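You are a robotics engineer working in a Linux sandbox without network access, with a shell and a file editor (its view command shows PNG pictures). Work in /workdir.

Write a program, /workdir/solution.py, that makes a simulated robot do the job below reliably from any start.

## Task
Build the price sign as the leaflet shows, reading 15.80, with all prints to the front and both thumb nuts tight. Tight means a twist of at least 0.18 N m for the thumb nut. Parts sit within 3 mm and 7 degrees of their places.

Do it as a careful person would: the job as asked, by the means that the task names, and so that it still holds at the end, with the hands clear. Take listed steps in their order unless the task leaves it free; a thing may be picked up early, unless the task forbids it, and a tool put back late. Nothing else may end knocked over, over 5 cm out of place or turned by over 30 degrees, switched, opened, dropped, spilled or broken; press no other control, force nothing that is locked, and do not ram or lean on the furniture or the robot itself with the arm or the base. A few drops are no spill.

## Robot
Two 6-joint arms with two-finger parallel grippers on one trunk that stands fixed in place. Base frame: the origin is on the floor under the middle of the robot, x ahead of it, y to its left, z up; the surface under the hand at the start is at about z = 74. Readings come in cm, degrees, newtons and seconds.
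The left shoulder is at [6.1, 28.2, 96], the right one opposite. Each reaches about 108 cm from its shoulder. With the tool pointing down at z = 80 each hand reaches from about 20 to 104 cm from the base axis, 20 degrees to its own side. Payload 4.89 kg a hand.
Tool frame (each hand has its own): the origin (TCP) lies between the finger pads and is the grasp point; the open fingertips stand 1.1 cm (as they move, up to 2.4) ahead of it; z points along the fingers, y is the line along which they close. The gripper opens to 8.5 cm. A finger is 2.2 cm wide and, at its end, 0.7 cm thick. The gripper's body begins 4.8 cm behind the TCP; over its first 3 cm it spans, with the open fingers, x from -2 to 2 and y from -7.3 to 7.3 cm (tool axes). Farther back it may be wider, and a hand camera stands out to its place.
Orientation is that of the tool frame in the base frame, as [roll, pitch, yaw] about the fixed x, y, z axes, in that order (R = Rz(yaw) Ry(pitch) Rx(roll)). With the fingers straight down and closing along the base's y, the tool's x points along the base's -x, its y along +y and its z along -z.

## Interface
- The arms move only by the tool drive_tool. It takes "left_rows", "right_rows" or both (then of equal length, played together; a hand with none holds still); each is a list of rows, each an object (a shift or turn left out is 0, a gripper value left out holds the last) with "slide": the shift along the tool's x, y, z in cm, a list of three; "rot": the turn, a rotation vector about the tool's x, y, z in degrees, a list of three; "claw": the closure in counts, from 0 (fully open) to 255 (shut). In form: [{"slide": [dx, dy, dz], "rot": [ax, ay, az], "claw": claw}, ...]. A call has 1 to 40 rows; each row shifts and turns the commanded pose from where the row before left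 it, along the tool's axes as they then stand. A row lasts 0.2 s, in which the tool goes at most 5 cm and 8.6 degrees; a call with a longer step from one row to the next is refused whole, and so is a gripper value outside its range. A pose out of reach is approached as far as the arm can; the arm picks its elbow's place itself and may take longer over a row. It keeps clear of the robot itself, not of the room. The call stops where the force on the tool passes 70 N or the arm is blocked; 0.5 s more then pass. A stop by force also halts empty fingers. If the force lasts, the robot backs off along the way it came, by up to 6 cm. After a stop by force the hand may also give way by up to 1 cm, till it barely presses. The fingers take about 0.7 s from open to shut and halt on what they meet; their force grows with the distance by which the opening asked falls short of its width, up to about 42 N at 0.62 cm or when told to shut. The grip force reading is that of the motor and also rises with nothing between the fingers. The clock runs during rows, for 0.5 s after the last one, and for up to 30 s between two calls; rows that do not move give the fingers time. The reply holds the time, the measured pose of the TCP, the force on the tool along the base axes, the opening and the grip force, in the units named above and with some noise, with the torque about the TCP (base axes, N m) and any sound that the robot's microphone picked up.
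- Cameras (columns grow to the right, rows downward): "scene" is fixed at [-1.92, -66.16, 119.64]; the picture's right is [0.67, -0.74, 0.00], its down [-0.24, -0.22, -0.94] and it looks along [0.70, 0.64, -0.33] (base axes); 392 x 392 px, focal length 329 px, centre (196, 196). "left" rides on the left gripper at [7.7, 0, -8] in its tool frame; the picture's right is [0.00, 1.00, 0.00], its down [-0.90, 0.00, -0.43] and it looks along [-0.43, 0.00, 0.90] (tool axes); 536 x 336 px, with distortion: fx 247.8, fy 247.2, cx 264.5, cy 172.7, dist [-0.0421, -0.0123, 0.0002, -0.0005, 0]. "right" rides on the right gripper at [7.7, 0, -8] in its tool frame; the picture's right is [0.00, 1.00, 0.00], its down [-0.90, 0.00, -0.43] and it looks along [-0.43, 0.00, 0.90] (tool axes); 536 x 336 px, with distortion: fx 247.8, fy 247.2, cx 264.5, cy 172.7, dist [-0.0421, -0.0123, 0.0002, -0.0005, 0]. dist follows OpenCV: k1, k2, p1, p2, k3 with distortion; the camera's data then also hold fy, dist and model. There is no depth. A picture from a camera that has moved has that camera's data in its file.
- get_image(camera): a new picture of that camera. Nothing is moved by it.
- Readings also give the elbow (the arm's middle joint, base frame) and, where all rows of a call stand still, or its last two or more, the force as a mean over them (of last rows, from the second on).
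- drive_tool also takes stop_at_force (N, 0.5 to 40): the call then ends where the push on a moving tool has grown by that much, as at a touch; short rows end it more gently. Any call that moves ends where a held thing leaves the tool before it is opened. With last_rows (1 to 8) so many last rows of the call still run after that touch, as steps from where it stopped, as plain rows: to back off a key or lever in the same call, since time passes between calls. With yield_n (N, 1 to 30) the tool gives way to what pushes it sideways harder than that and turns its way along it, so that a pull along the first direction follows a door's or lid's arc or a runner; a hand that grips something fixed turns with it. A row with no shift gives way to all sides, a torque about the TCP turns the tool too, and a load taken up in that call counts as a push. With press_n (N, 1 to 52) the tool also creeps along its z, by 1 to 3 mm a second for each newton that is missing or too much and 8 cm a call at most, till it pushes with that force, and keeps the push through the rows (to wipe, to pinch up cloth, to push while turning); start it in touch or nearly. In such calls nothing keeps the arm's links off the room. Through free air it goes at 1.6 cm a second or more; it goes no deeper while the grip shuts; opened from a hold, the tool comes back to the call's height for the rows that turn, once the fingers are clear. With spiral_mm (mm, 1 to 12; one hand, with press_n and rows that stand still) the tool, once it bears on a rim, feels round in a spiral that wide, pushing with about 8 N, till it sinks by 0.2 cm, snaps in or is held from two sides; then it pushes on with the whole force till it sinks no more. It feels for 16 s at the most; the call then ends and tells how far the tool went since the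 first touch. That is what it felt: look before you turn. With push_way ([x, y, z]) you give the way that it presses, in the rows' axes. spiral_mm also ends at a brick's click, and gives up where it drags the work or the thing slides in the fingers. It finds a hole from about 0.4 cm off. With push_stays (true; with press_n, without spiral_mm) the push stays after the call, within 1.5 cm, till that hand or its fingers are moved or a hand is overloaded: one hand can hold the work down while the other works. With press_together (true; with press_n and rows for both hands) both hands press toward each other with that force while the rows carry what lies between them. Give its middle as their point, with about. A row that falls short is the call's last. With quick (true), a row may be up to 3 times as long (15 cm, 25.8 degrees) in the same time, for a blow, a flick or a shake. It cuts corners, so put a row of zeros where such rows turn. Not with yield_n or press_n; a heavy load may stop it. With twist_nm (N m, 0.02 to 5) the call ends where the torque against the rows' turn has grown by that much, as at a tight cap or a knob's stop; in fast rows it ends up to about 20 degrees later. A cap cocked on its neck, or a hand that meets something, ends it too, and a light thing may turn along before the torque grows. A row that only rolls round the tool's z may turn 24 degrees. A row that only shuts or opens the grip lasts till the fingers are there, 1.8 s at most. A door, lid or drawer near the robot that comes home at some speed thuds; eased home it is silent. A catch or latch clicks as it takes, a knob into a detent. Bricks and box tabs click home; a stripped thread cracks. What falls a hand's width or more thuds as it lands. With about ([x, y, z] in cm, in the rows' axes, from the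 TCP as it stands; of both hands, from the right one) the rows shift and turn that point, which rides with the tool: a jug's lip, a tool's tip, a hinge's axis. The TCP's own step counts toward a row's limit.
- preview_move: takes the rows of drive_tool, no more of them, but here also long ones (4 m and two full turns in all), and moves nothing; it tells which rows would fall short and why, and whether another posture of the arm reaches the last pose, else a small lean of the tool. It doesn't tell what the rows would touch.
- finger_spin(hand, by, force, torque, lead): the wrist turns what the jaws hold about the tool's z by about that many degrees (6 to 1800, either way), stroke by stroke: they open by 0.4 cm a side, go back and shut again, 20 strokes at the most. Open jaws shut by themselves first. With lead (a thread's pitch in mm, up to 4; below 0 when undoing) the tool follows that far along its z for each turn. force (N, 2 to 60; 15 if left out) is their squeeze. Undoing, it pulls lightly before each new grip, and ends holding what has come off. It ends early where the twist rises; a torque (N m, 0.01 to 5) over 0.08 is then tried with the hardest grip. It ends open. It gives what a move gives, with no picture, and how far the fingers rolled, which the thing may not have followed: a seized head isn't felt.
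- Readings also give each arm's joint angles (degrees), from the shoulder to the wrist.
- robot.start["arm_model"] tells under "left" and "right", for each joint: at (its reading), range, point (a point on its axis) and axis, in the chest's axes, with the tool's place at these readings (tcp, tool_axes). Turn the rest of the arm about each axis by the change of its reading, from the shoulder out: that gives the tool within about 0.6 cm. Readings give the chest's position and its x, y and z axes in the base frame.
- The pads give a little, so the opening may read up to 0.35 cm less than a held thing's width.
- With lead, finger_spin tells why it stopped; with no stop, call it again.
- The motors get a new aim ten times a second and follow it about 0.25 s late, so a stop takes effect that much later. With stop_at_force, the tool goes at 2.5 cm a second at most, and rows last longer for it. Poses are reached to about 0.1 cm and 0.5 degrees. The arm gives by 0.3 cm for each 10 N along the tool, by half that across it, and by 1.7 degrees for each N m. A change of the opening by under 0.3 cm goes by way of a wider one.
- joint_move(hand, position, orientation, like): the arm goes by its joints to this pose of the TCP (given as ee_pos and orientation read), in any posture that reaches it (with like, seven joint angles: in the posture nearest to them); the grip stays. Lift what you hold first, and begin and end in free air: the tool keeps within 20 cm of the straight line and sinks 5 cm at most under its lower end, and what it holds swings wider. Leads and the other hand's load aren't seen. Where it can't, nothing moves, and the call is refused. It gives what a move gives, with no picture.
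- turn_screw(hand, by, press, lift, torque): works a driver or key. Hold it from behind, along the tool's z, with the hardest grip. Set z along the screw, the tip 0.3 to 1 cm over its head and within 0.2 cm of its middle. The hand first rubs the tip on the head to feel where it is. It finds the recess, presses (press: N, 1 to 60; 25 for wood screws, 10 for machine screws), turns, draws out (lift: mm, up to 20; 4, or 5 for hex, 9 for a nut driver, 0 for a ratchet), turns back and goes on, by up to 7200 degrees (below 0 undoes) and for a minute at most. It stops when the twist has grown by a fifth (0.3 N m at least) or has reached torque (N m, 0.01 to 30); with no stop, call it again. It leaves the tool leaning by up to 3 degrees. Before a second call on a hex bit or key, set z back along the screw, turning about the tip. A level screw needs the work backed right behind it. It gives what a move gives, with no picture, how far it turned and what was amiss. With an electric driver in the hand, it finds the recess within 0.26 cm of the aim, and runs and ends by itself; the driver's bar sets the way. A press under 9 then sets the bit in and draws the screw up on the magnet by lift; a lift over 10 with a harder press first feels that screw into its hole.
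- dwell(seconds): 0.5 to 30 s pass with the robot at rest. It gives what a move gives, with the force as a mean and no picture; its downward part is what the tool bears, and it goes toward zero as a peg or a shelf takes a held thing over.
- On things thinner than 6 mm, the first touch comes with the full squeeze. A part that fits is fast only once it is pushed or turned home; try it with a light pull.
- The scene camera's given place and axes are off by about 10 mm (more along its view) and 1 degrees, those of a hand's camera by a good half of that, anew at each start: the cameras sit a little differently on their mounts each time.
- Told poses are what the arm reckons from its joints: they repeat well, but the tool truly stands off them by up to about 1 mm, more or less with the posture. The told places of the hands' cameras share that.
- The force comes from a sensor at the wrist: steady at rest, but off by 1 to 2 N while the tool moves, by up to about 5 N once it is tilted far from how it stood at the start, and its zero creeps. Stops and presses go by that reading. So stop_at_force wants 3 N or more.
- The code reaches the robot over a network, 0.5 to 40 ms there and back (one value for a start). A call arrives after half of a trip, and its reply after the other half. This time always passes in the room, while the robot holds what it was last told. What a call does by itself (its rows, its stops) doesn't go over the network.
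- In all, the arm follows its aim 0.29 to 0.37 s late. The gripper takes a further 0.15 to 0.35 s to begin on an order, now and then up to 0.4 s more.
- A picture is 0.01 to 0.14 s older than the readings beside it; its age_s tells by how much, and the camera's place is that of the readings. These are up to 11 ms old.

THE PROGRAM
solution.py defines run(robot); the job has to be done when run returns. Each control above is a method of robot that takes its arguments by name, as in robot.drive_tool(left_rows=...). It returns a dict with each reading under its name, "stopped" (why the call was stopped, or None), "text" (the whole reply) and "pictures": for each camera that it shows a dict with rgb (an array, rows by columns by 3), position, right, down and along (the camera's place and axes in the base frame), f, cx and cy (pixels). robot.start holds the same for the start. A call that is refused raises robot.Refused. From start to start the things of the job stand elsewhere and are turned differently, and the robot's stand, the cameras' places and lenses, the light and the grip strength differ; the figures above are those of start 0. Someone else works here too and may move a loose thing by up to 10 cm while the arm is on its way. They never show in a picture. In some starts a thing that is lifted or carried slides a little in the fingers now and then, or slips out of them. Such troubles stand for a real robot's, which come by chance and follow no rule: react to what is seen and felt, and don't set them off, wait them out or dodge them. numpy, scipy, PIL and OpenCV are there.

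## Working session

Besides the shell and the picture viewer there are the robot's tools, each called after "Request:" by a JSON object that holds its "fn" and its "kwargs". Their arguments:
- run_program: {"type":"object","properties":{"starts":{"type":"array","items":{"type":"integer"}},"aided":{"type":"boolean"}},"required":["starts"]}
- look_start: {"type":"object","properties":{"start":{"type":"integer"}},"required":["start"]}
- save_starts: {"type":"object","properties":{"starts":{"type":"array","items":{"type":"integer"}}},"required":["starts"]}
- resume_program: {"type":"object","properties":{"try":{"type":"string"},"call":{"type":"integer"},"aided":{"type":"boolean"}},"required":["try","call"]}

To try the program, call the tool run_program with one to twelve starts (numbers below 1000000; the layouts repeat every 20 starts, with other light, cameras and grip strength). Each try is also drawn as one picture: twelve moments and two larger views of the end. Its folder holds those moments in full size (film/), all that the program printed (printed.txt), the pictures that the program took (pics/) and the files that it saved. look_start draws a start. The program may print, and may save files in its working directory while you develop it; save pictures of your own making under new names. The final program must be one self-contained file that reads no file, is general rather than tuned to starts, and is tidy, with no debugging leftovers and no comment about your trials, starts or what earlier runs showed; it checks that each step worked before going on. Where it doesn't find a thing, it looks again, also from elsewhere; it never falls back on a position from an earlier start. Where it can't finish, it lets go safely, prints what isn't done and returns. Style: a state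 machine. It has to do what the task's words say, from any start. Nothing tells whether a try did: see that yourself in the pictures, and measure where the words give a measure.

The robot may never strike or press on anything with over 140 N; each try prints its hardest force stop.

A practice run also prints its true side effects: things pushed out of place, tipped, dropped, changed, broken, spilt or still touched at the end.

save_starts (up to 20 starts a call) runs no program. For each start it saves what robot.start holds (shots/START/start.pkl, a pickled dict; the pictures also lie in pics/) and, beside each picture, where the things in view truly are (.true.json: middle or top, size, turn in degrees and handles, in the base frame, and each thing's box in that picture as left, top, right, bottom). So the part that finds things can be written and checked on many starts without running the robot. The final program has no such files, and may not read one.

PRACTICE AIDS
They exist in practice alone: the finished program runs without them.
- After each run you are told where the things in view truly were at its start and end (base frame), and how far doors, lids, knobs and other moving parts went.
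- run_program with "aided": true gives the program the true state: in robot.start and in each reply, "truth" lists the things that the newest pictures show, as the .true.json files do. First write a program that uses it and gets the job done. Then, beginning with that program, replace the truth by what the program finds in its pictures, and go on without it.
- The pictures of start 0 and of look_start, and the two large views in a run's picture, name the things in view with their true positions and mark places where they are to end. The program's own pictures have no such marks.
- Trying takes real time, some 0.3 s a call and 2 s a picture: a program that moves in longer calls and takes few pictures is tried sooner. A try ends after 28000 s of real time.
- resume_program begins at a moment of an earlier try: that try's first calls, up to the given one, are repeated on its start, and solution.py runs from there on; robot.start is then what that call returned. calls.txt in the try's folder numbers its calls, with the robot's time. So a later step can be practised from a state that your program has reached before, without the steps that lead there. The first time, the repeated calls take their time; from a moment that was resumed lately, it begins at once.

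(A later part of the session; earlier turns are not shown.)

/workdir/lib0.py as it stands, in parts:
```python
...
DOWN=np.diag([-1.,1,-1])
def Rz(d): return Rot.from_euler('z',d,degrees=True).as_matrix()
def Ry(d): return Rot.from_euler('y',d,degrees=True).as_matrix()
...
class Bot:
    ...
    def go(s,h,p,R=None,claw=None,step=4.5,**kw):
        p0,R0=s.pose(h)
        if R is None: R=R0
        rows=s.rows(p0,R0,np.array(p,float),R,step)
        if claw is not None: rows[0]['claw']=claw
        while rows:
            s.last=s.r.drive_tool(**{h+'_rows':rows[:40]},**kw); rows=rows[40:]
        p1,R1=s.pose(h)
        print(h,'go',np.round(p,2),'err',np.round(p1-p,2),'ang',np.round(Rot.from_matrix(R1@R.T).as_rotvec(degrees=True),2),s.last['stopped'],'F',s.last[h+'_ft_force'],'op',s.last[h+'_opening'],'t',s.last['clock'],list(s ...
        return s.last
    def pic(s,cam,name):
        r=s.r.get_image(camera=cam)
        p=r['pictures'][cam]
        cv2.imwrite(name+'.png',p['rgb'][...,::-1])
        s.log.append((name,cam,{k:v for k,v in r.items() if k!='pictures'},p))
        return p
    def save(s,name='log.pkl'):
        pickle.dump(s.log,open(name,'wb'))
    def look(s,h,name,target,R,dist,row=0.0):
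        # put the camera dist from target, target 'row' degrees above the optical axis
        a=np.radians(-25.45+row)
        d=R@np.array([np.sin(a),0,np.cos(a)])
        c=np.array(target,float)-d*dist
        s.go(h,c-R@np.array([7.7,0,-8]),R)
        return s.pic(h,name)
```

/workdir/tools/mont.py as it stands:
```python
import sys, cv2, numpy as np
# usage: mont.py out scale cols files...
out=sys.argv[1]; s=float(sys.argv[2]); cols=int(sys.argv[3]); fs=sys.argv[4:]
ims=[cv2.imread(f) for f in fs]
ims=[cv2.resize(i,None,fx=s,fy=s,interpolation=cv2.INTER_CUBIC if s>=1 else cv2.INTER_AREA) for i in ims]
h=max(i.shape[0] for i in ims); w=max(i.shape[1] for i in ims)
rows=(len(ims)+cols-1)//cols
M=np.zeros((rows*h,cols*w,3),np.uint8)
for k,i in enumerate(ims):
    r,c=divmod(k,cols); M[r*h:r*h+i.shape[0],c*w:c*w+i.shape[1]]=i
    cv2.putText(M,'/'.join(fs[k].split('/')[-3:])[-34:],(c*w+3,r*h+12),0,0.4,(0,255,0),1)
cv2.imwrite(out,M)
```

View /workdir/v/a.png

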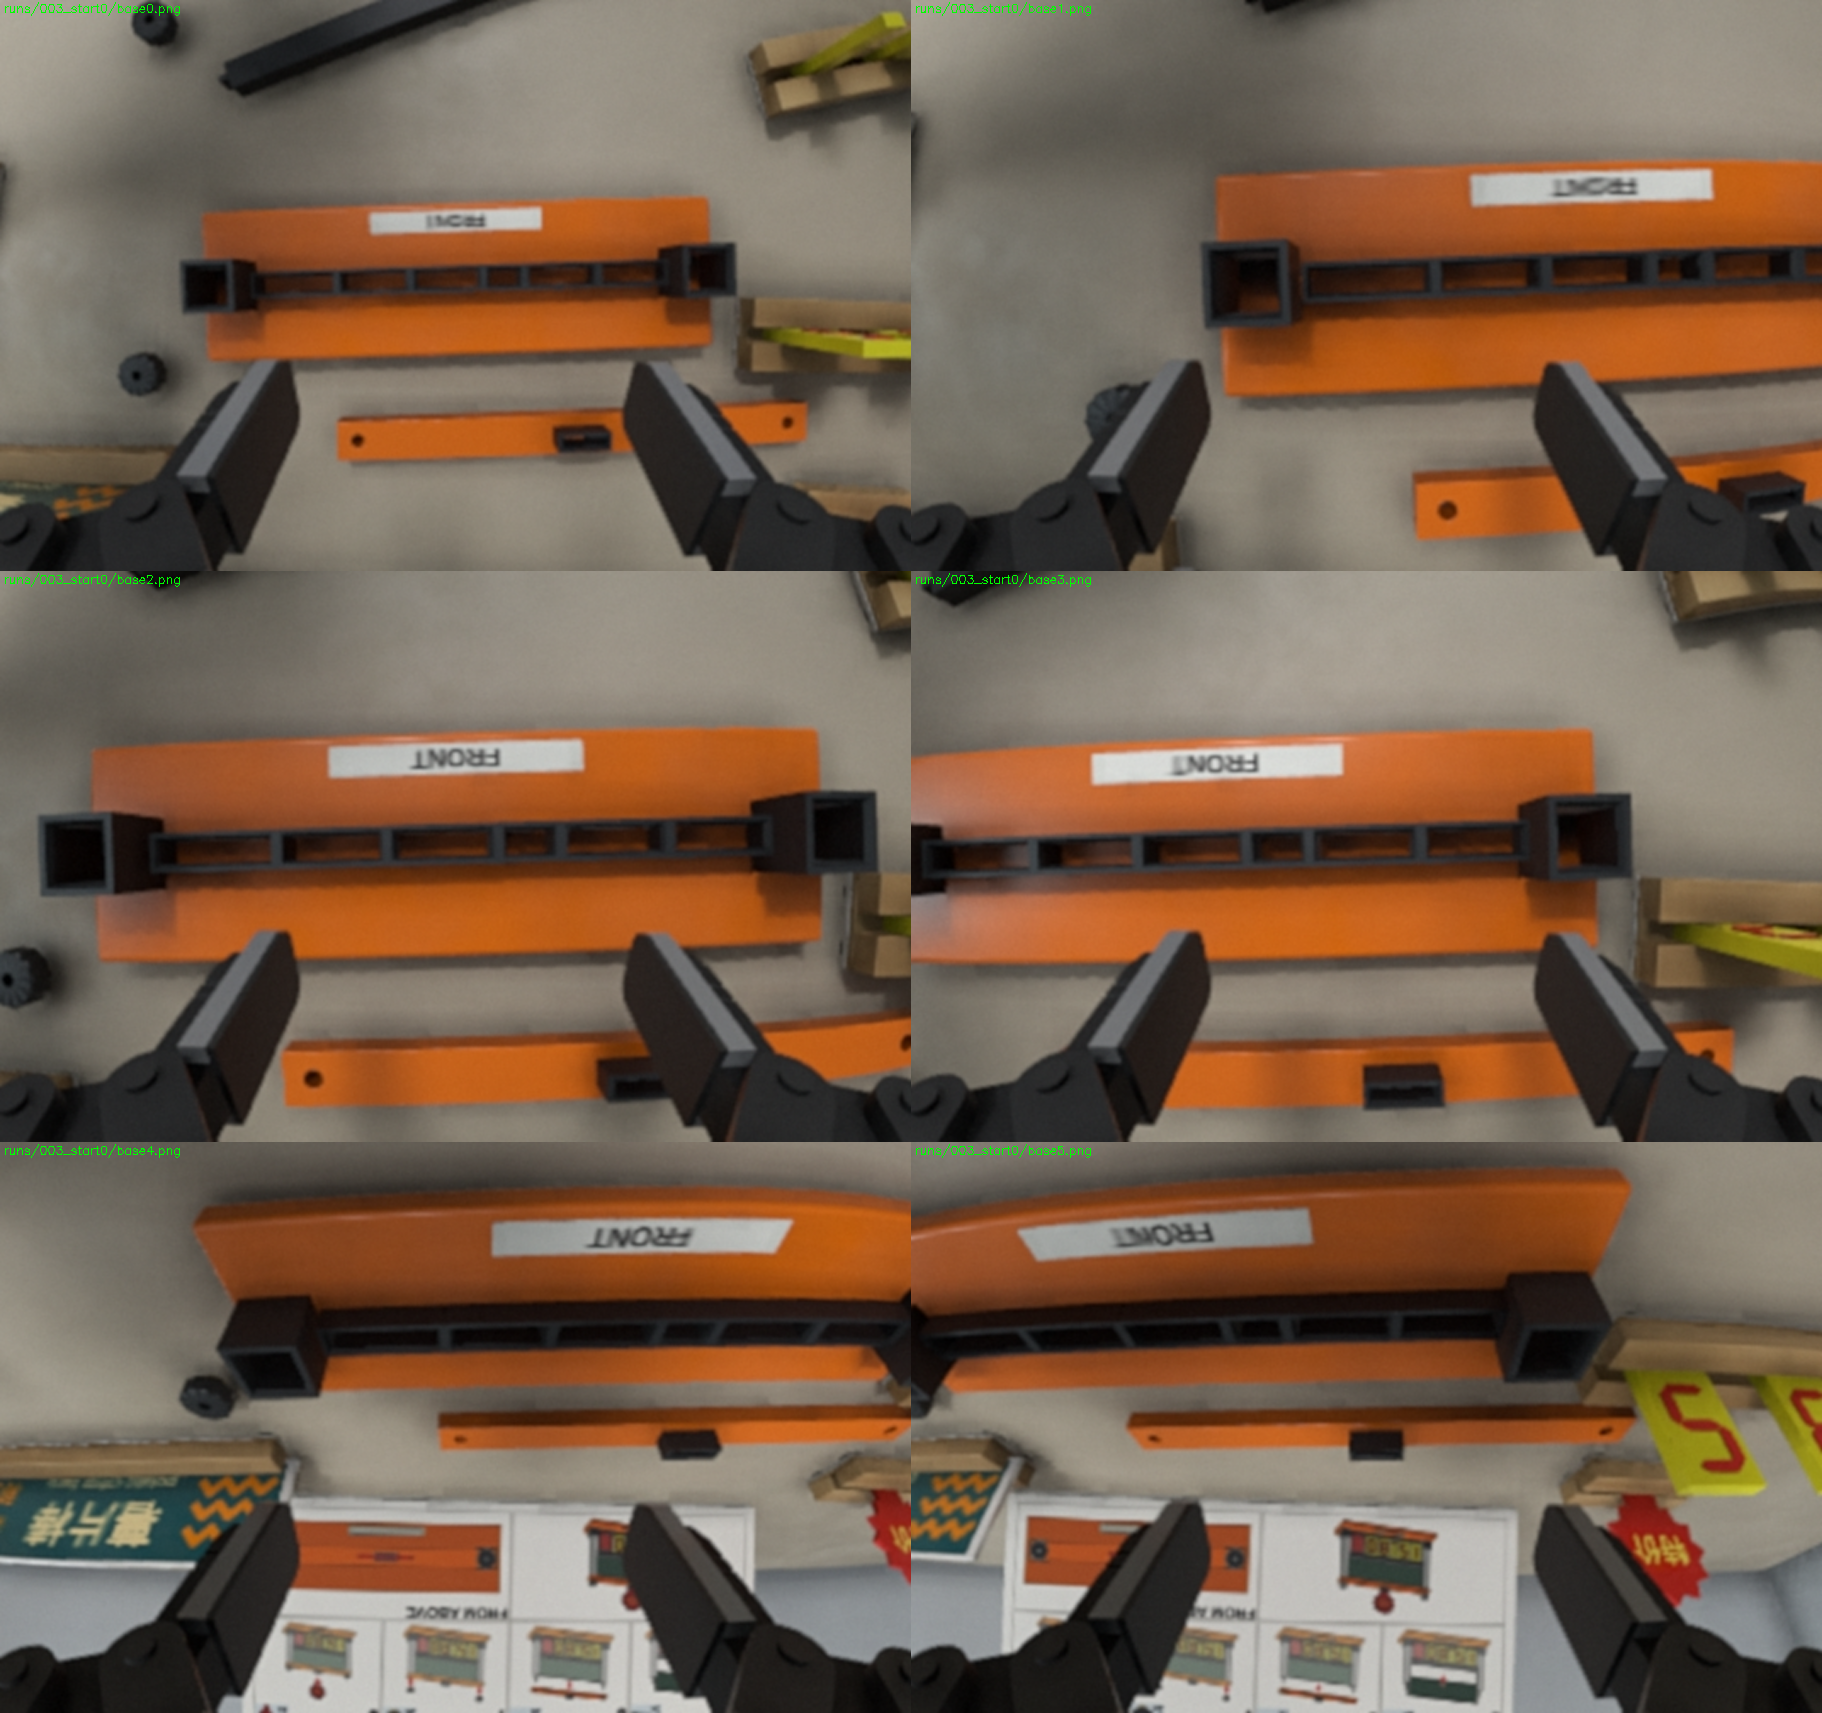

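View /workdir/v/b.png

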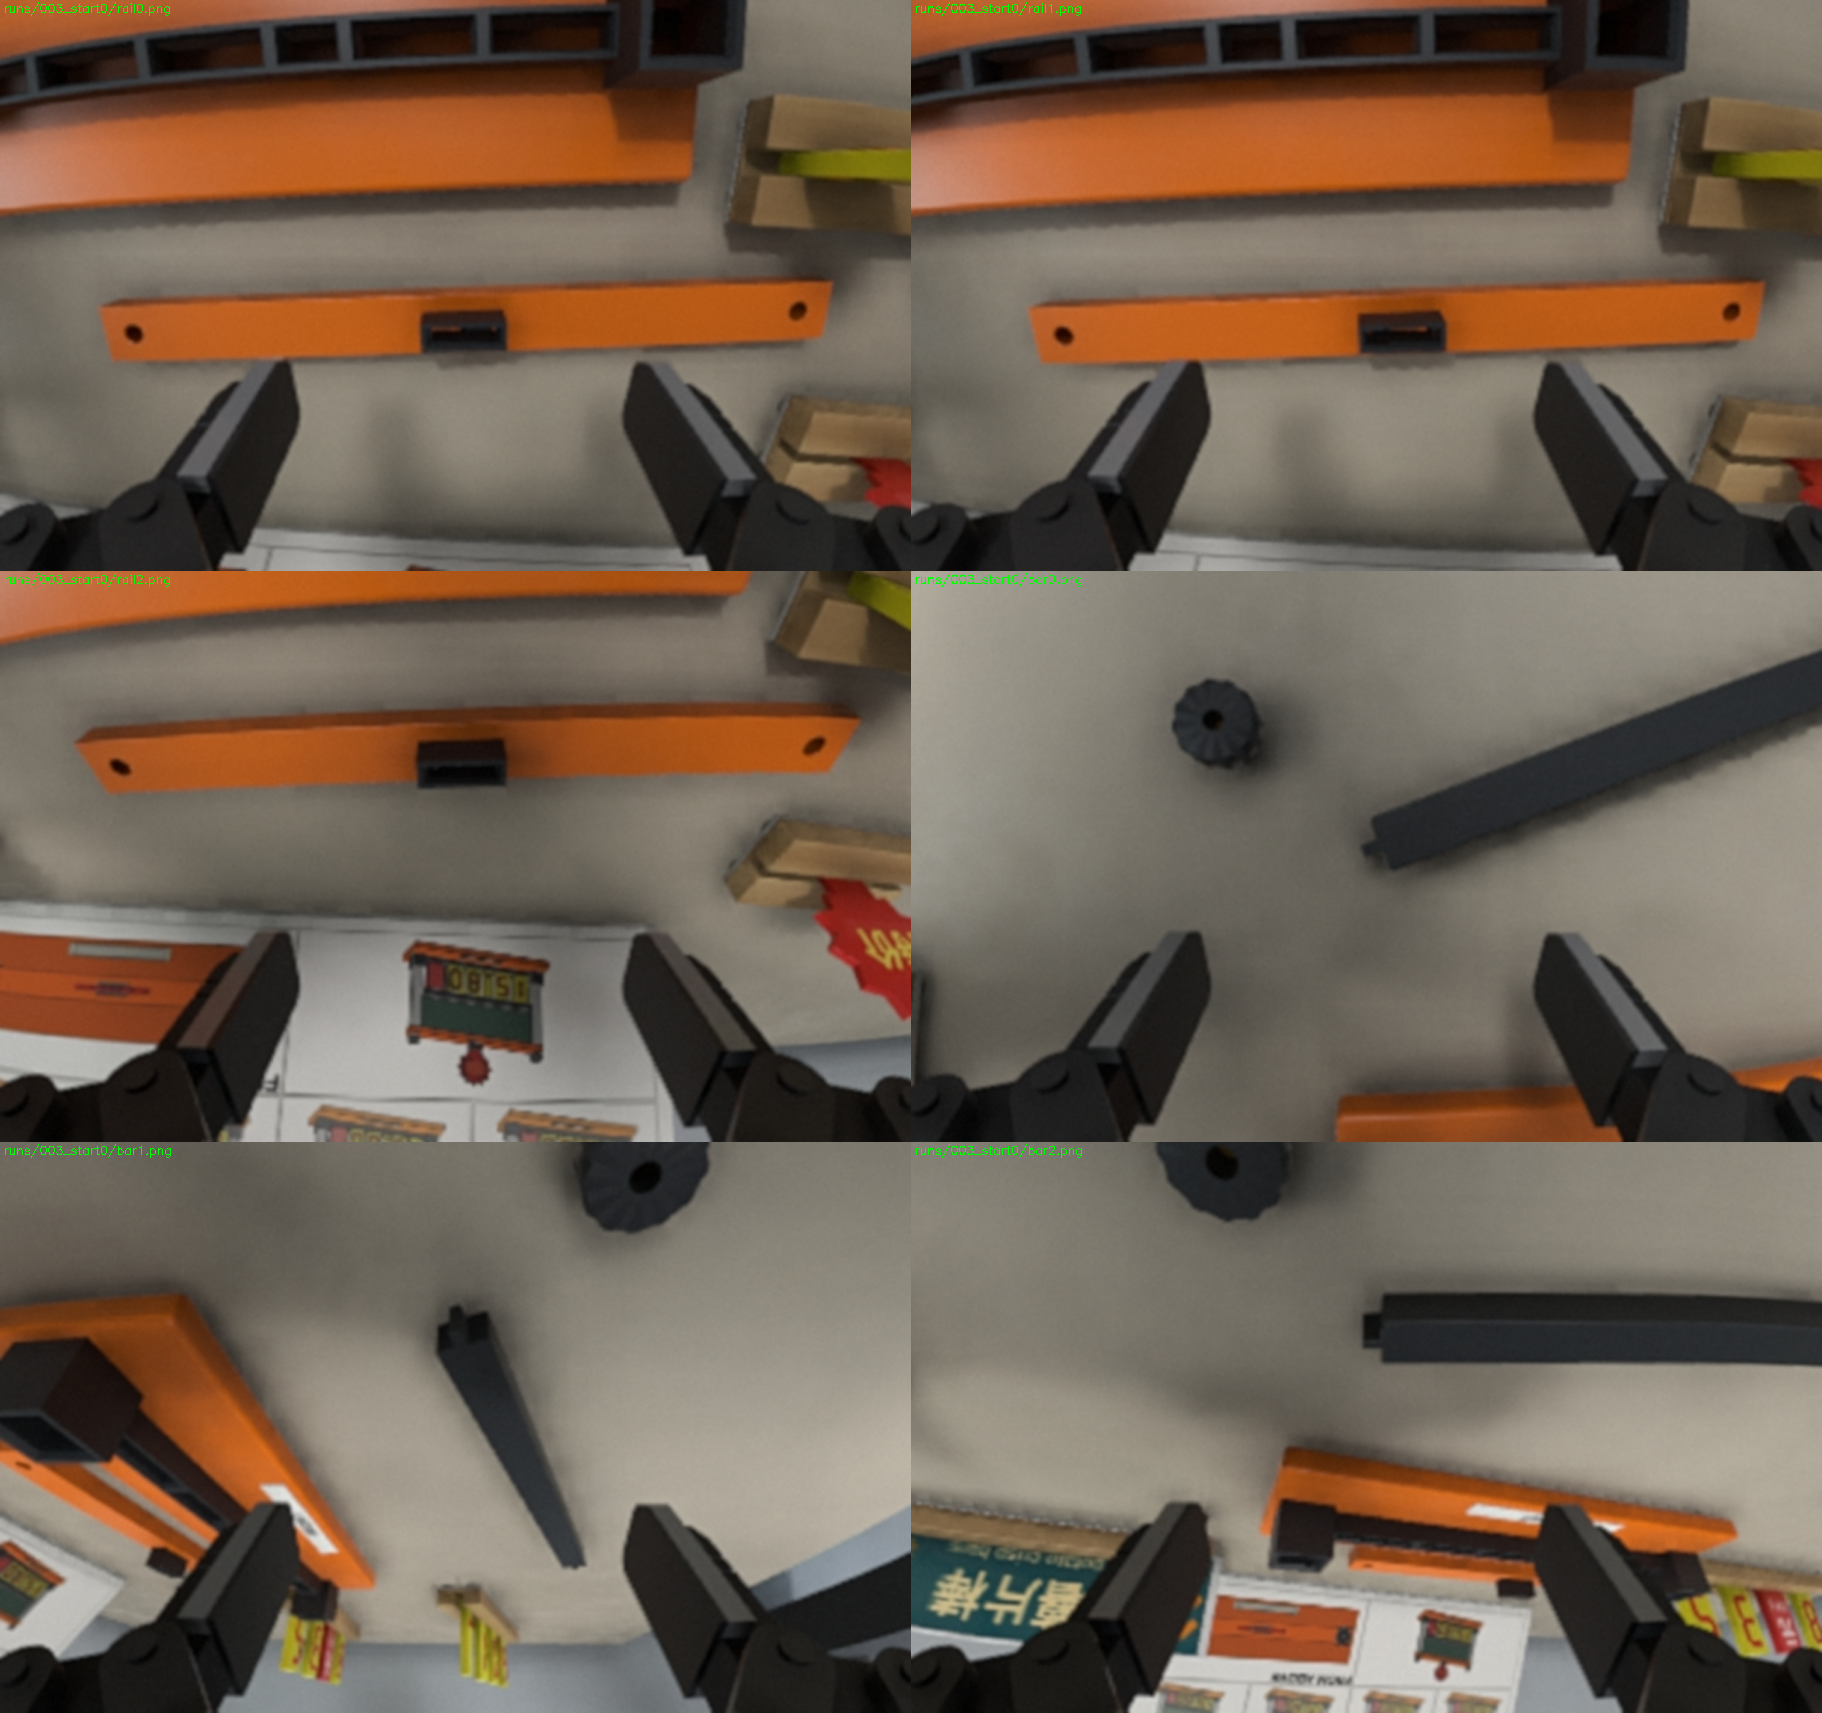

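```bash
cd /workdir; d=runs/003_start0; python3 tools/mont.py v/a.png 1.7 2 $d/{nut0,post0,post1,post2,post3,board0}.png;  python3 tools/mont.py v/b.png 1.5 2 $d/{board1,rack0,rack1,rack2,star0,star1}.png; head -12 $d/printed.txt
```

```text
left go [ 50  45 108] err [-0.06  0.01  0.01] ang [-0.2 -0.1 -0. ] None F [0.0, 0.2, -0.4] op 8.52 t 1.5 []
right go [74.32 -1.8  90.47] err [-0.02  0.    0.04] ang [-0.09 -0.15  0.14] None F [-0.3, 0.4, -0.6] op 8.52 t 3.4 []
right go [ 74.52 -11.    82.47] err [-0.09 -0.06 -0.03] ang [-0.09  0.25 -0.36] None F [-0.4, 1.6, -1.2] op 8.52 t 4.7 []
right go [74.32 -1.8  82.47] err [0.   0.07 0.02] ang [ 0.18 -0.25  0.21] None F [-0.9, 1.5, -0.7] op 8.52 t 6.0 []
right go [74.02  8.   82.47] err [ 0.02 -3.87 -0.02] ang [ 0.27 -0.25  0.27] None F [-0.1, 0.9, -0.9] op 8.52 t 7.2 []
right go [69.35 -8.   85.85] err [-0.07 -0.04  0.  ] ang [ 0.09  0.1  -0.15] None F [-0.2, -1.6, 1.3] op 8.52 t 9.5 []
right go [69.35  5.   85.85] err [ 0.04  0.08 -0.04] ang [-0.09  0.2  -0.15] None F [-0.4, -1.7, 0.6] op 8.52 t 10.9 []
right go [83.62  5.6  80.47] err [-3.68 -0.17  1.46] ang [ -0.31 -14.75  -0.11] None F [-0.1, 0.4, 0.2] op 8.52 t 13.0 []
right go [83.92 -6.   80.47] err [-3.82 10.4   1.27] ang [-1.000e-02 -1.355e+01 -1.000e-01] None F [-0.2, 0.9, -0.2] op 8.52 t 13.9 []
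right go [80.79  5.6  84.15] err [-0.   -0.06  0.03] ang [ 0.09 -0.1   0.03] None F [-0.3, -0.9, 1.0] op 8.52 t 15.4 []
right go [ 55 -10 100] err [-0.02  0.01  0.  ] ang [ 0.1 -0.1  0.2] None F [-0.1, 0.6, -0.2] op 8.52 t 17.7 []
right go [ 62.02 -16.    78.47] err [-0.02 -0.09  0.  ] ang [-0.09  0.25  0.04] None F [-0.1, 0.6, -0.6] op 8.52 t 19.7 []
```

View /workdir/v/a.png

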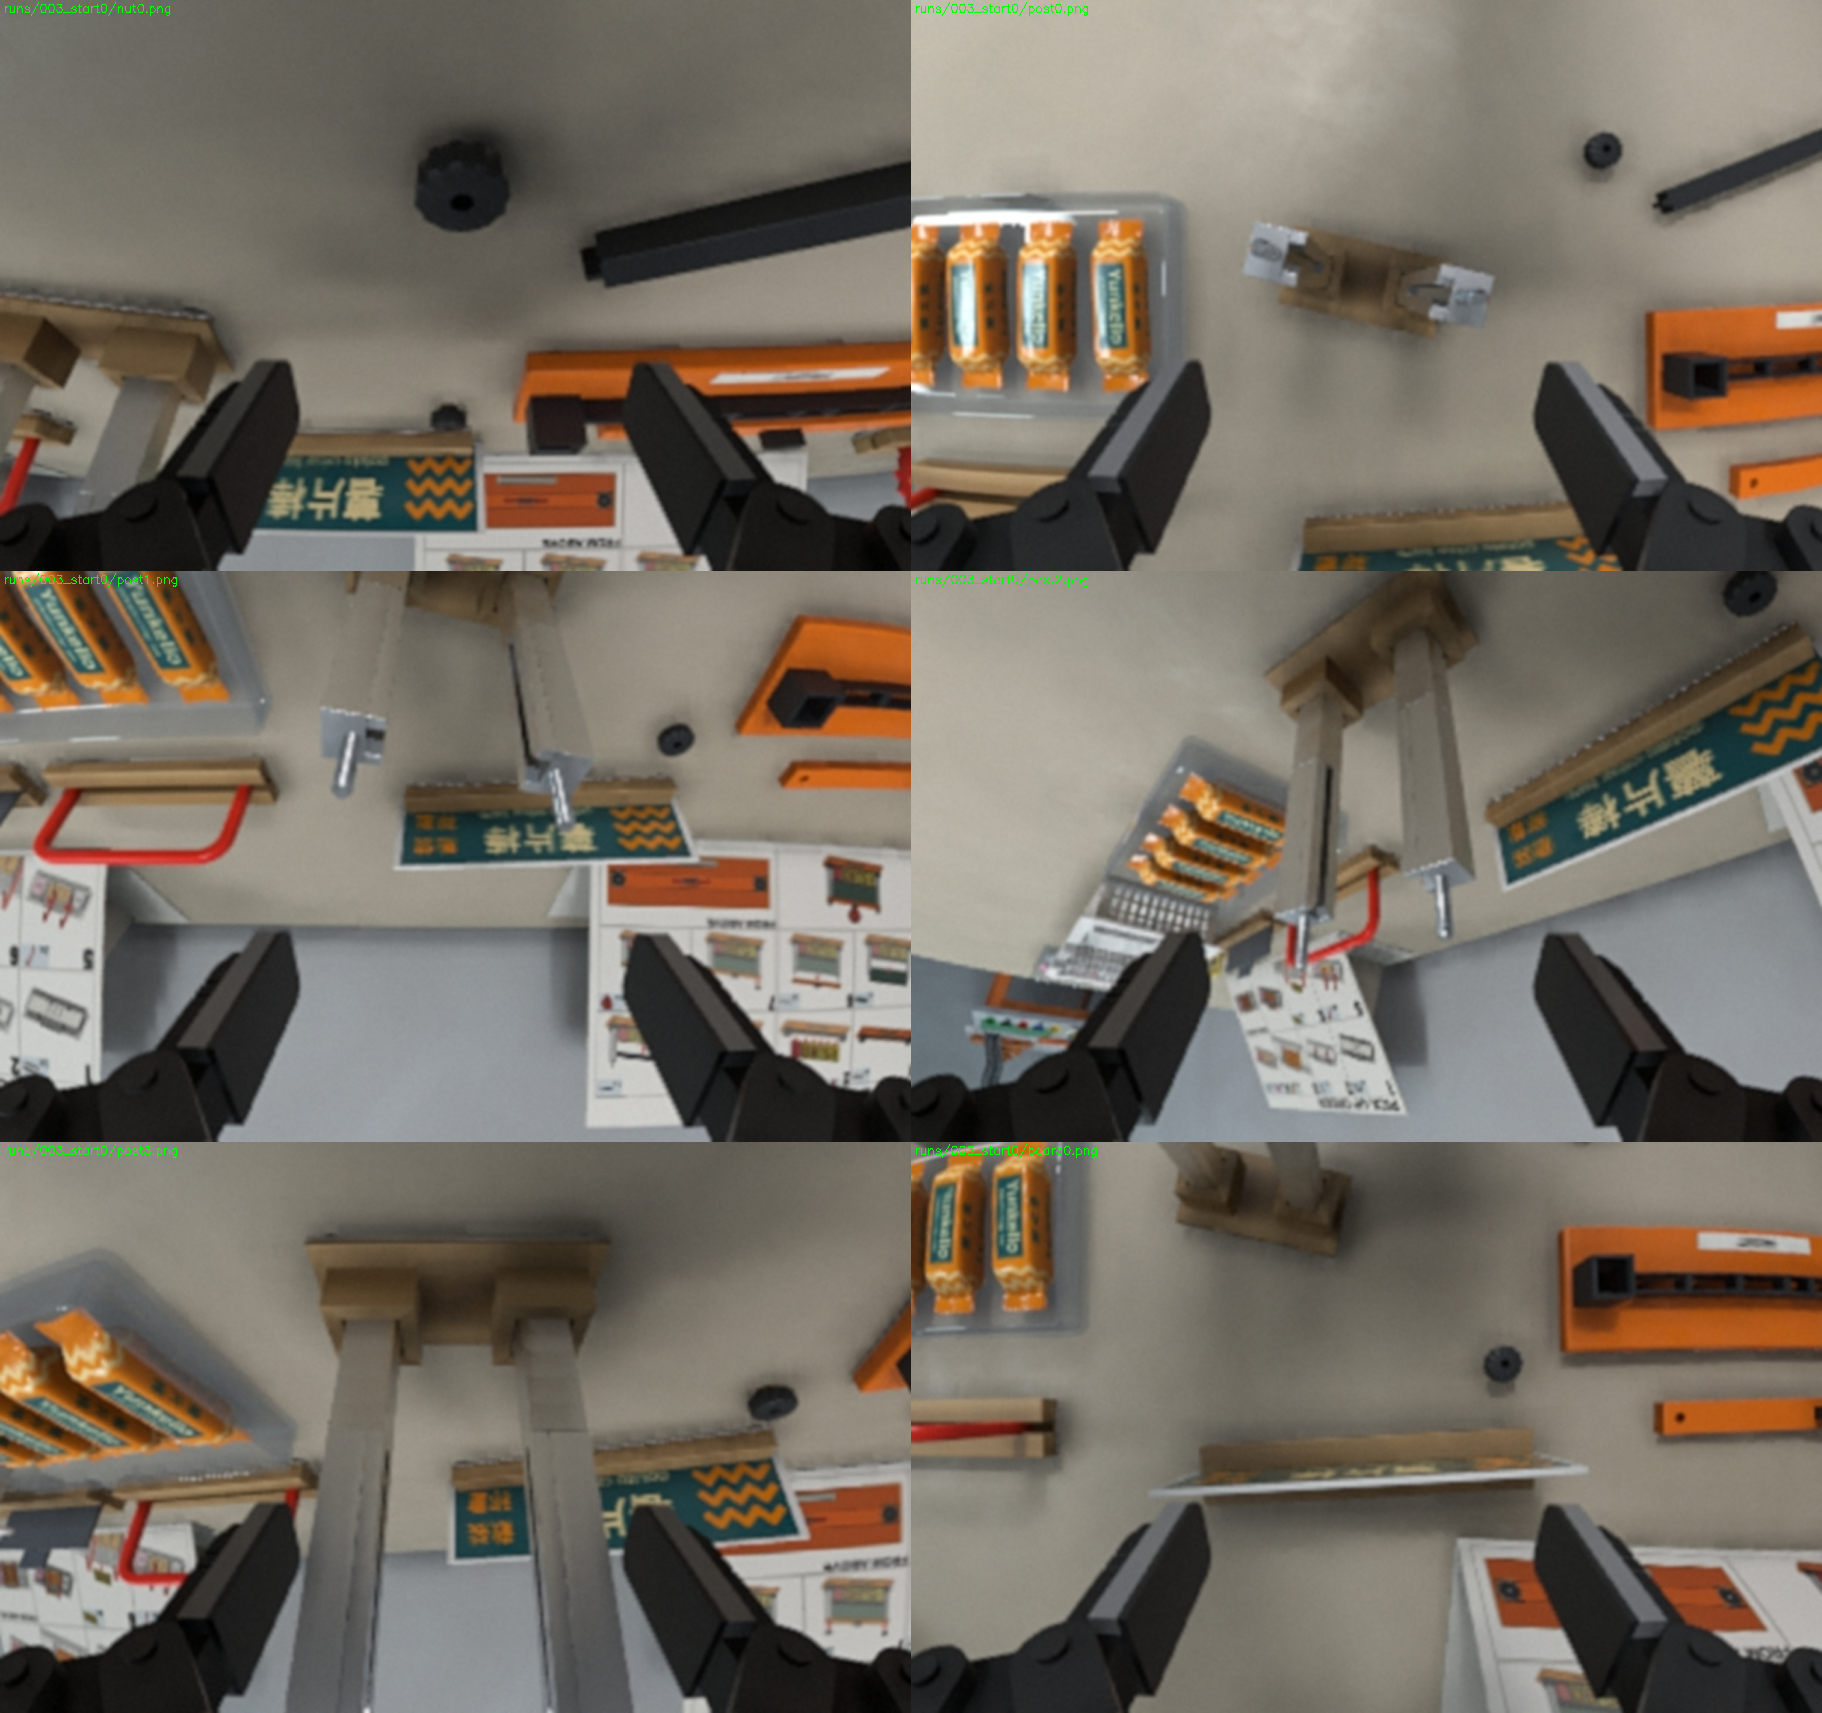

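View /workdir/v/b.png

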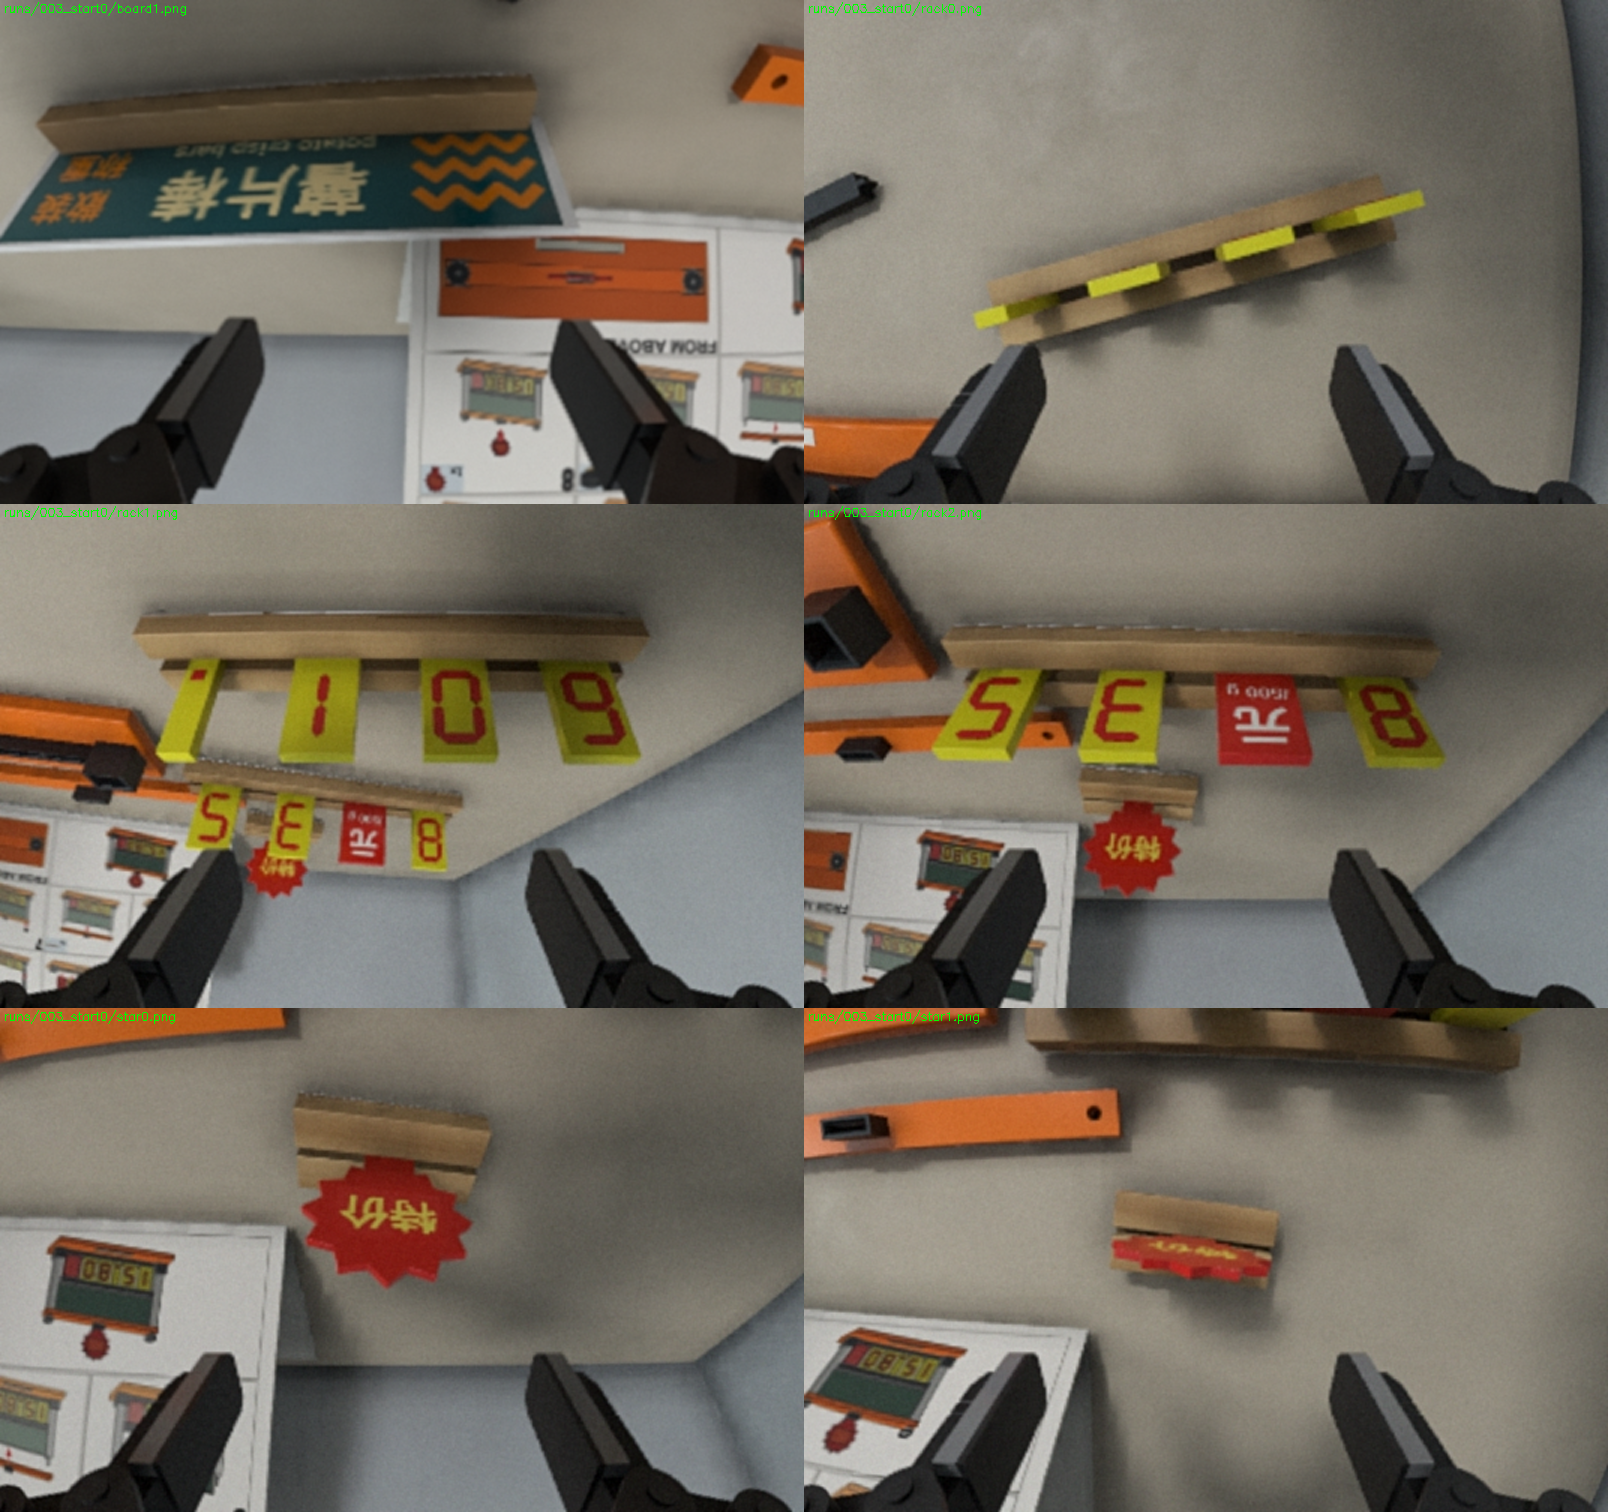

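```bash
cd /workdir
python3 - <<'E'
import pickle,numpy as np
from scipy.spatial.transform import Rotation as Rot
np.set_printoptions(precision=3,suppress=True,linewidth=200)
L=pickle.load(open('runs/003_start0/log.pkl','rb'))
print(L[0][2].keys()); 
for name,cam,r,p in L:
    t=np.array(r[cam+'_ee_pos']);R=Rot.from_euler('xyz',r[cam+'_orientation'],degrees=True).as_matrix()
    C=np.column_stack([p['right'],p['down'],p['along']])
    a=np.radians(25.45);N=np.array([[0,1,0],[-np.cos(a),0,-np.sin(a)],[-np.sin(a),0,np.cos(a)]]).T
    print(name,cam,R.T@(p['position']-t),Rot.from_matrix(N.T@R.T@C).as_rotvec(degrees=True),p['age_s'])
for s in range(6):
    r=pickle.load(open(f'shots/{s}/start.pkl','rb'))
    for cam in('left','right'):
        p=r['pictures'][cam]
        t=np.array(r[cam+'_ee_pos']);R=Rot.from_euler('xyz',r[cam+'_orientation'],degrees=True).as_matrix()
        C=np.column_stack([p['right'],p['down'],p['along']])
        print(s,cam,R.T@(p['position']-t),Rot.from_matrix(N.T@R.T@C).as_rotvec(degrees=True))
print([t for t in L[-1][2]['truth']][:3] if 'truth' in L[-1][2] else None)
names=set()
for l in L:
    for t in l[2]['truth']:
        if t['name'] not in names: names.add(t['name']); print(t['name'],t['size'],t['centre'],t['foot_top_z'],[k for k in t if k not in('name','size','centre','foot_top_z','yaw','tilt','box')])
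E
```

```text
dict_keys(['stopped', 'text', 'taken', 'truth'])Traceback (most recent call last):
  File "<stdin>", line 7, in <module>
KeyError: 'right_ee_pos'
```

```bash
cd /workdir; python3 - <<'E'
import pickle,numpy as np
from scipy.spatial.transform import Rotation as Rot
np.set_printoptions(precision=3,suppress=True,linewidth=200)
L=pickle.load(open('runs/003_start0/log.pkl','rb'))
print(L[0][2]['text'],L[0][2]['taken'], L[0][3].keys()); 
a=np.radians(25.45);N=np.array([[0,1,0],[-np.cos(a),0,-np.sin(a)],[-np.sin(a),0,np.cos(a)]]).T
for s in range(6):
    r=pickle.load(open(f'shots/{s}/start.pkl','rb'))
    for cam in('left','right'):
        p=r['pictures'][cam]
        t=np.array(r[cam+'_ee_pos']);R=Rot.from_euler('xyz',r[cam+'_orientation'],degrees=True).as_matrix()
        C=np.column_stack([p['right'],p['down'],p['along']])
        print(s,cam,R.T@(p['position']-t),Rot.from_matrix(N.T@R.T@C).as_rotvec(degrees=True))
names=set()
for l in L:
    for t in l[2]['truth']:
        if t['name'] not in names: names.add(t['name']); print(t['name'],t['size'],t['centre'],t['foot_top_z'],[k for k in t if k not in('name','size','centre','foot_top_z','yaw','tilt','box')])
E
```

```text
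taken  dict_keys(['position', 'right', 'down', 'along', 'f', 'cx', 'cy', 'fy', 'dist', 'model', 'age_s', 'rgb'])
0 left [ 7.69  0.07 -7.89] [-0.031 -0.024  0.055]
0 right [ 7.574 -0.067 -8.127] [-0.036 -0.068  0.084]
1 left [ 7.62  -0.047 -7.91 ] [-0.062  0.054  0.07 ]
1 right [ 7.8   -0.084 -8.12 ] [-0.075  0.067 -0.024]
2 left [ 7.74   0.094 -7.86 ] [-0.026  0.019  0.032]
2 right [ 7.55 -0.01 -8.12] [-0.031  0.028 -0.033]
3 left [ 7.74 -0.05 -7.9 ] [-0.031 -0.038 -0.165]
3 right [ 7.69   0.116 -8.09 ] [-0.025  0.003 -0.118]
4 left [ 7.61 -0.04 -7.84] [-0.095  0.043 -0.126]
4 right [ 7.82 -0.09 -8.12] [-0.105  0.043 -0.149]
5 left [ 7.73  0.08 -7.86] [0.002 0.045 0.001]
5 right [ 7.524 -0.026 -8.117] [-0.018  0.066  0.001]
sign base [30.4, 9.0, 4.4] [70.8, -1.8, 76.2] [74.0, 78.4] []
number one tile [3.4, 0.9, 7.0] [55.7, 26.4, 78.3] [74.8, 81.8] []
number five tile [3.4, 0.9, 7.0] [73.9, 18.9, 78.3] [74.8, 81.8] []
decimal point tile [1.6, 0.9, 7.0] [57.5, 20.0, 78.3] [74.8, 81.8] []
number eight tile [3.4, 0.9, 7.0] [74.4, 38.6, 78.3] [74.8, 81.8] []
number zero tile [3.4, 0.9, 7.0] [54.0, 32.8, 78.3] [74.8, 81.8] []
unit tile [4.2, 0.8, 7.0] [74.3, 32.0, 78.3] [74.8, 81.8] []
grooved post [2.0, 2.0, 18.4] [65.4, -35.3, 84.0] [74.8, 93.2] []
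middle bar [25.6, 1.8, 1.4] [54.1, -4.4, 74.7] [74.0, 75.4] []
name board [25.6, 0.4, 7.2] [84.3, -31.1, 78.4] [74.8, 82.0] []
top rail [29.2, 2.4, 2.6] [80.1, 5.6, 75.3] [74.0, 76.6] []
offer star [7.2, 0.4, 8.8] [86.4, 24.2, 79.2] [74.8, 83.6] []
thumb nut [2.6, 2.6, 1.6] [54.8, -20.9, 74.8] [74.0, 75.6] []
leaflet [42.0, 19.3, 26.5] [100.7, -3.8, 87.3] [74.0, 100.5] []
name board holder [24.0, 4.4, 2.0] [84.3, -31.1, 75.0] [74.0, 76.0] []
number three tile [3.4, 0.9, 7.0] [74.1, 25.5, 78.3] [74.8, 81.8] []
star holder [9.0, 4.4, 2.0] [86.4, 24.2, 75.0] [74.0, 76.0] []
post holder [12.0, 6.0, 3.0] [64.7, -38.8, 75.5] [74.0, 77.0] []
near tile holder [26.0, 4.4, 2.0] [54.9, 29.6, 75.0] [74.0, 76.0] []
```

```bash
cd /workdir; python3 - <<'E'
s=open('lib0.py').read()
s=s.replace("s.log.append((name,cam,{k:v for k,v in r.items() if k!='pictures'},p))","s.log.append((name,cam,{**{k:v for k,v in s.last.items() if k!='pictures'},'truth':r.get('truth')},p))")
s=s.replace("        cv2.imwrite(name+'.png',p['rgb'][...,::-1])\n","")
s=s.replace("        print(h,'go'","        if np.linalg.norm(p1-p)>0.3 or s.last['stopped']: print(h,'go'")
s=s.replace("    def pic(s","    def claw(s,h,c,n=1):\n        s.last=s.r.drive_tool(**{h+'_rows':[{'claw':c}]*n}); print(h,'claw',c,s.last[h+'_opening'],s.last[h+'_gripper_force'],s.last['clock'])\n    def pic(s")
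open('lib0.py','w').write(s)
E
cat lib0.py > solution.py; cat >> solution.py <<'E'
def run(robot):
    b=Bot(robot)
    B=np.array([48,1,76.]); u=Rz(5)@np.array([0,1.,0])
    for h,o in(('right','left'),('left','right')):
        sg=1 if h=='left' else -1
        b.go(o,[45,-sg*45,110],DOWN)
        b.go(h,[45,sg*15,100],DOWN)
        for c in (0,60,120,180,220,235,255,0):
            b.claw(h,c,3); b.pic(h,f'{h}_f{c}')
        k=0
        for yaw,tilt,off,d in [(0,0,0,24),(0,20,0,17),(0,20,9,14),(0,20,-9,14),(0,-25,0,19),(45,0,0,24),(90,0,0,26),(90,10,-9,16),(90,10,9,16),(120,0,0,25),(45,15,0,20),(-45,0,0,24),(-90,0,0,26),(-90,10,9,16),(-90,10,-9,16),(-120,0,0,25),(-45,15,0,20),(0,0,0,36)]:
            b.look(h,f'{h}_b{k}',B+u*off,Rz(yaw+5)@Ry(tilt)@DOWN,d,8); k+=1
    b.save()
E
```

```text
(no output)
```

Request:
{"fn": "run_program", "kwargs": {"starts": [12], "aided": true}}

```text
start 12: the program ran to its end; ended at 101 s after 108 calls; force stops 0; side effects: none; picture: runs/004_start12/film.png
truly, at the start (base frame, cm): sign base middle [48.4, 0.6, 76.2], turned -85.0 degrees; number one tile middle [48.1, 31.2, 78.3], turned -76.0 degrees; number five tile middle [62.0, 14.1, 78.3], turned -95.0 degrees; decimal point tile middle [49.7, 24.8, 78.3], turned -76.0 degrees; number eight tile middle [63.8, 33.8, 78.3], turned -95.0 degrees; number zero tile middle [46.5, 37.6, 78.3], turned -76.0 degrees; unit tile middle [63.3, 27.3, 78.3], turned -95.0 degrees; grooved post middle [44.8, -34.5, 84.0], turned -127.0 degrees; grooved post middle [40.6, -40.2, 84.0], turned 53.0 degrees; middle bar middle [79.5, 0.3, 74.7], turned -85.0 degrees; name board middle [61.3, -22.1, 78.4], turned -85.0 degrees; top rail middle [74.3,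 -4.0, 75.3], turned 90.0 degrees; offer star middle [76.4, 20.2, 79.2], turned -103.0 degrees; thumb nut middle [36.5, -16.0, 74.8], turned -41.0 degrees; thumb nut middle [48.4, -25.3, 74.8], turned 136.0 degrees; number six tile middle [44.9, 44.0, 78.3], turned -76.0 degrees
truly, at the end (base frame, cm): sign base middle [48.4, 0.6, 76.2], turned -85.0 degrees; number one tile middle [48.1, 31.2, 78.3], turned -76.0 degrees; number five tile middle [62.0, 14.1, 78.3], turned -95.0 degrees; decimal point tile middle [49.7, 24.8, 78.3], turned -76.0 degrees; number eight tile middle [63.8, 33.8, 78.3], turned -95.0 degrees; number zero tile middle [46.5, 37.6, 78.3], turned -76.0 degrees; unit tile middle [63.3, 27.3, 78.3], turned -95.0 degrees; grooved post middle [44.8, -34.5, 84.0], turned -127.0 degrees; grooved post middle [40.6, -40.2, 84.0], turned 53.0 degrees; middle bar middle [79.5, 0.3, 74.7], turned -85.0 degrees; name board middle [61.3, -22.1, 78.4], turned -85.0 degrees; top rail middle [74.3, -4.0, 75.3], turned 90.0 degrees; offer star middle [76.4, 20.2, 79.2], turned -103.0 degrees; thumb nut middle [36.5, -16.0, 74.8], turned -41.0 degrees; thumb nut middle [48.4, -25.3, 74.8], turned 136.0 degrees; post holder middle [42.7, -37.4, 75.5], turned -127.0 degrees
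right claw 0 8.53 0.1 4.0
right claw 60 6.53 0.0 5.7
right claw 120 4.52 0.1 7.4
right claw 180 2.52 0.0 9.1
right claw 220 1.13 0.1 10.8
right claw 235 0.64 0.1 12.2
right claw 255 0.0 34.9 13.9
right claw 0 8.47 0.0 16.2
left claw 0 8.53 0.0 55.8
left claw 60 6.53 0.1 57.7
left claw 120 4.52 0.1 59.6
left claw 180 2.52 0.1 61.3
left claw 220 1.13 0.1 63.0
left claw 235 0.67 0.0 64.7
left claw 255 0.0 34.5 66.3
left claw 0 8.47 0.0 68.6
```

```bash
cd /workdir; python3 - <<'E'
import pickle,numpy as np,cv2
from scipy.spatial.transform import Rotation as Rot
np.set_printoptions(precision=3,suppress=True,linewidth=200)
L=pickle.load(open('runs/004_start12/log.pkl','rb'))
a=np.radians(25.45);N=np.array([[0,1,0],[-np.cos(a),0,-np.sin(a)],[-np.sin(a),0,np.cos(a)]]).T
for name,cam,r,p in L[::2]:
    t=np.array(r[cam+'_ee_pos']);R=Rot.from_euler('xyz',r[cam+'_orientation'],degrees=True).as_matrix()
    C=np.column_stack([p['right'],p['down'],p['along']])
    print(name,R.T@(p['position']-t),Rot.from_matrix(N.T@R.T@C).as_rotvec(degrees=True))
D={l[0]:l[3]['rgb'][...,::-1] for l in L}
ims=[cv2.resize(D[f'{h}_f{c}'][190:,60:476],None,fx=2.2,fy=2.2,interpolation=cv2.INTER_CUBIC) for c in (0,120,220,255) for h in('right','left')]
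M=np.vstack([np.hstack(ims[i:i+2]) for i in range(0,8,2)])
M=(255*(M/255.)**0.6).astype(np.uint8)
cv2.imwrite('v/a.png',M)
E
```

```text
right_f0 [ 7.67  -0.129 -8.07 ] [0.028 0.179 0.015]
right_f120 [ 7.67  -0.129 -8.07 ] [0.028 0.179 0.015]
right_f220 [ 7.66  -0.129 -8.07 ] [0.028 0.179 0.015]
right_f255 [ 7.66  -0.129 -8.07 ] [0.028 0.179 0.015]
right_b0 [ 7.688 -0.121 -8.106] [-0.057  0.12  -0.024]
right_b2 [ 7.709 -0.113 -8.086] [-0.05   0.168 -0.006]
right_b4 [ 7.62  -0.087 -8.079] [-0.03  0.09  0.08]
right_b6 [ 7.801 -0.026 -8.097] [-0.132  0.083 -0.012]
right_b8 [ 7.804 -0.008 -8.055] [-0.176  0.036 -0.001]
right_b10 [ 7.782 -0.104 -8.081] [-0.118  0.136  0.009]
right_b12 [ 7.582  0.004 -8.113] [ 0.124 -0.038 -0.073]
right_b14 [ 7.598 -0.011 -8.112] [ 0.081  0.024 -0.063]
right_b16 [ 7.64  -0.058 -8.098] [ 0.061  0.061 -0.06 ]
left_f0 [ 7.64  0.06 -7.91] [-0.023  0.108  0.   ]
left_f120 [ 7.64  0.05 -7.91] [-0.023  0.108  0.   ]
left_f220 [ 7.64  0.05 -7.91] [-0.023  0.108  0.   ]
left_f255 [ 7.64  0.05 -7.91] [-0.023  0.108  0.   ]
left_b0 [ 7.64   0.047 -7.883] [-0.019  0.166  0.038]
left_b2 [ 7.593  0.053 -7.931] [-0.012  0.133 -0.049]
left_b4 [ 7.68   0.062 -7.867] [-0.06   0.056  0.1  ]
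left_b6 [ 7.644 -0.045 -7.887] [-0.168  0.055  0.038]
left_b8 [ 7.628 -0.06  -7.924] [-0.119  0.056 -0.018]
left_b10 [ 7.597 -0.016 -7.956] [-0.098  0.133  0.018]
left_b12 [ 7.737  0.057 -7.897] [ 0.118  0.008 -0.043]
left_b14 [ 7.714  0.048 -7.9  ] [ 0.085 -0.027 -0.001]
left_b16 [ 7.656  0.086 -7.911] [ 0.076  0.093 -0.009]
```

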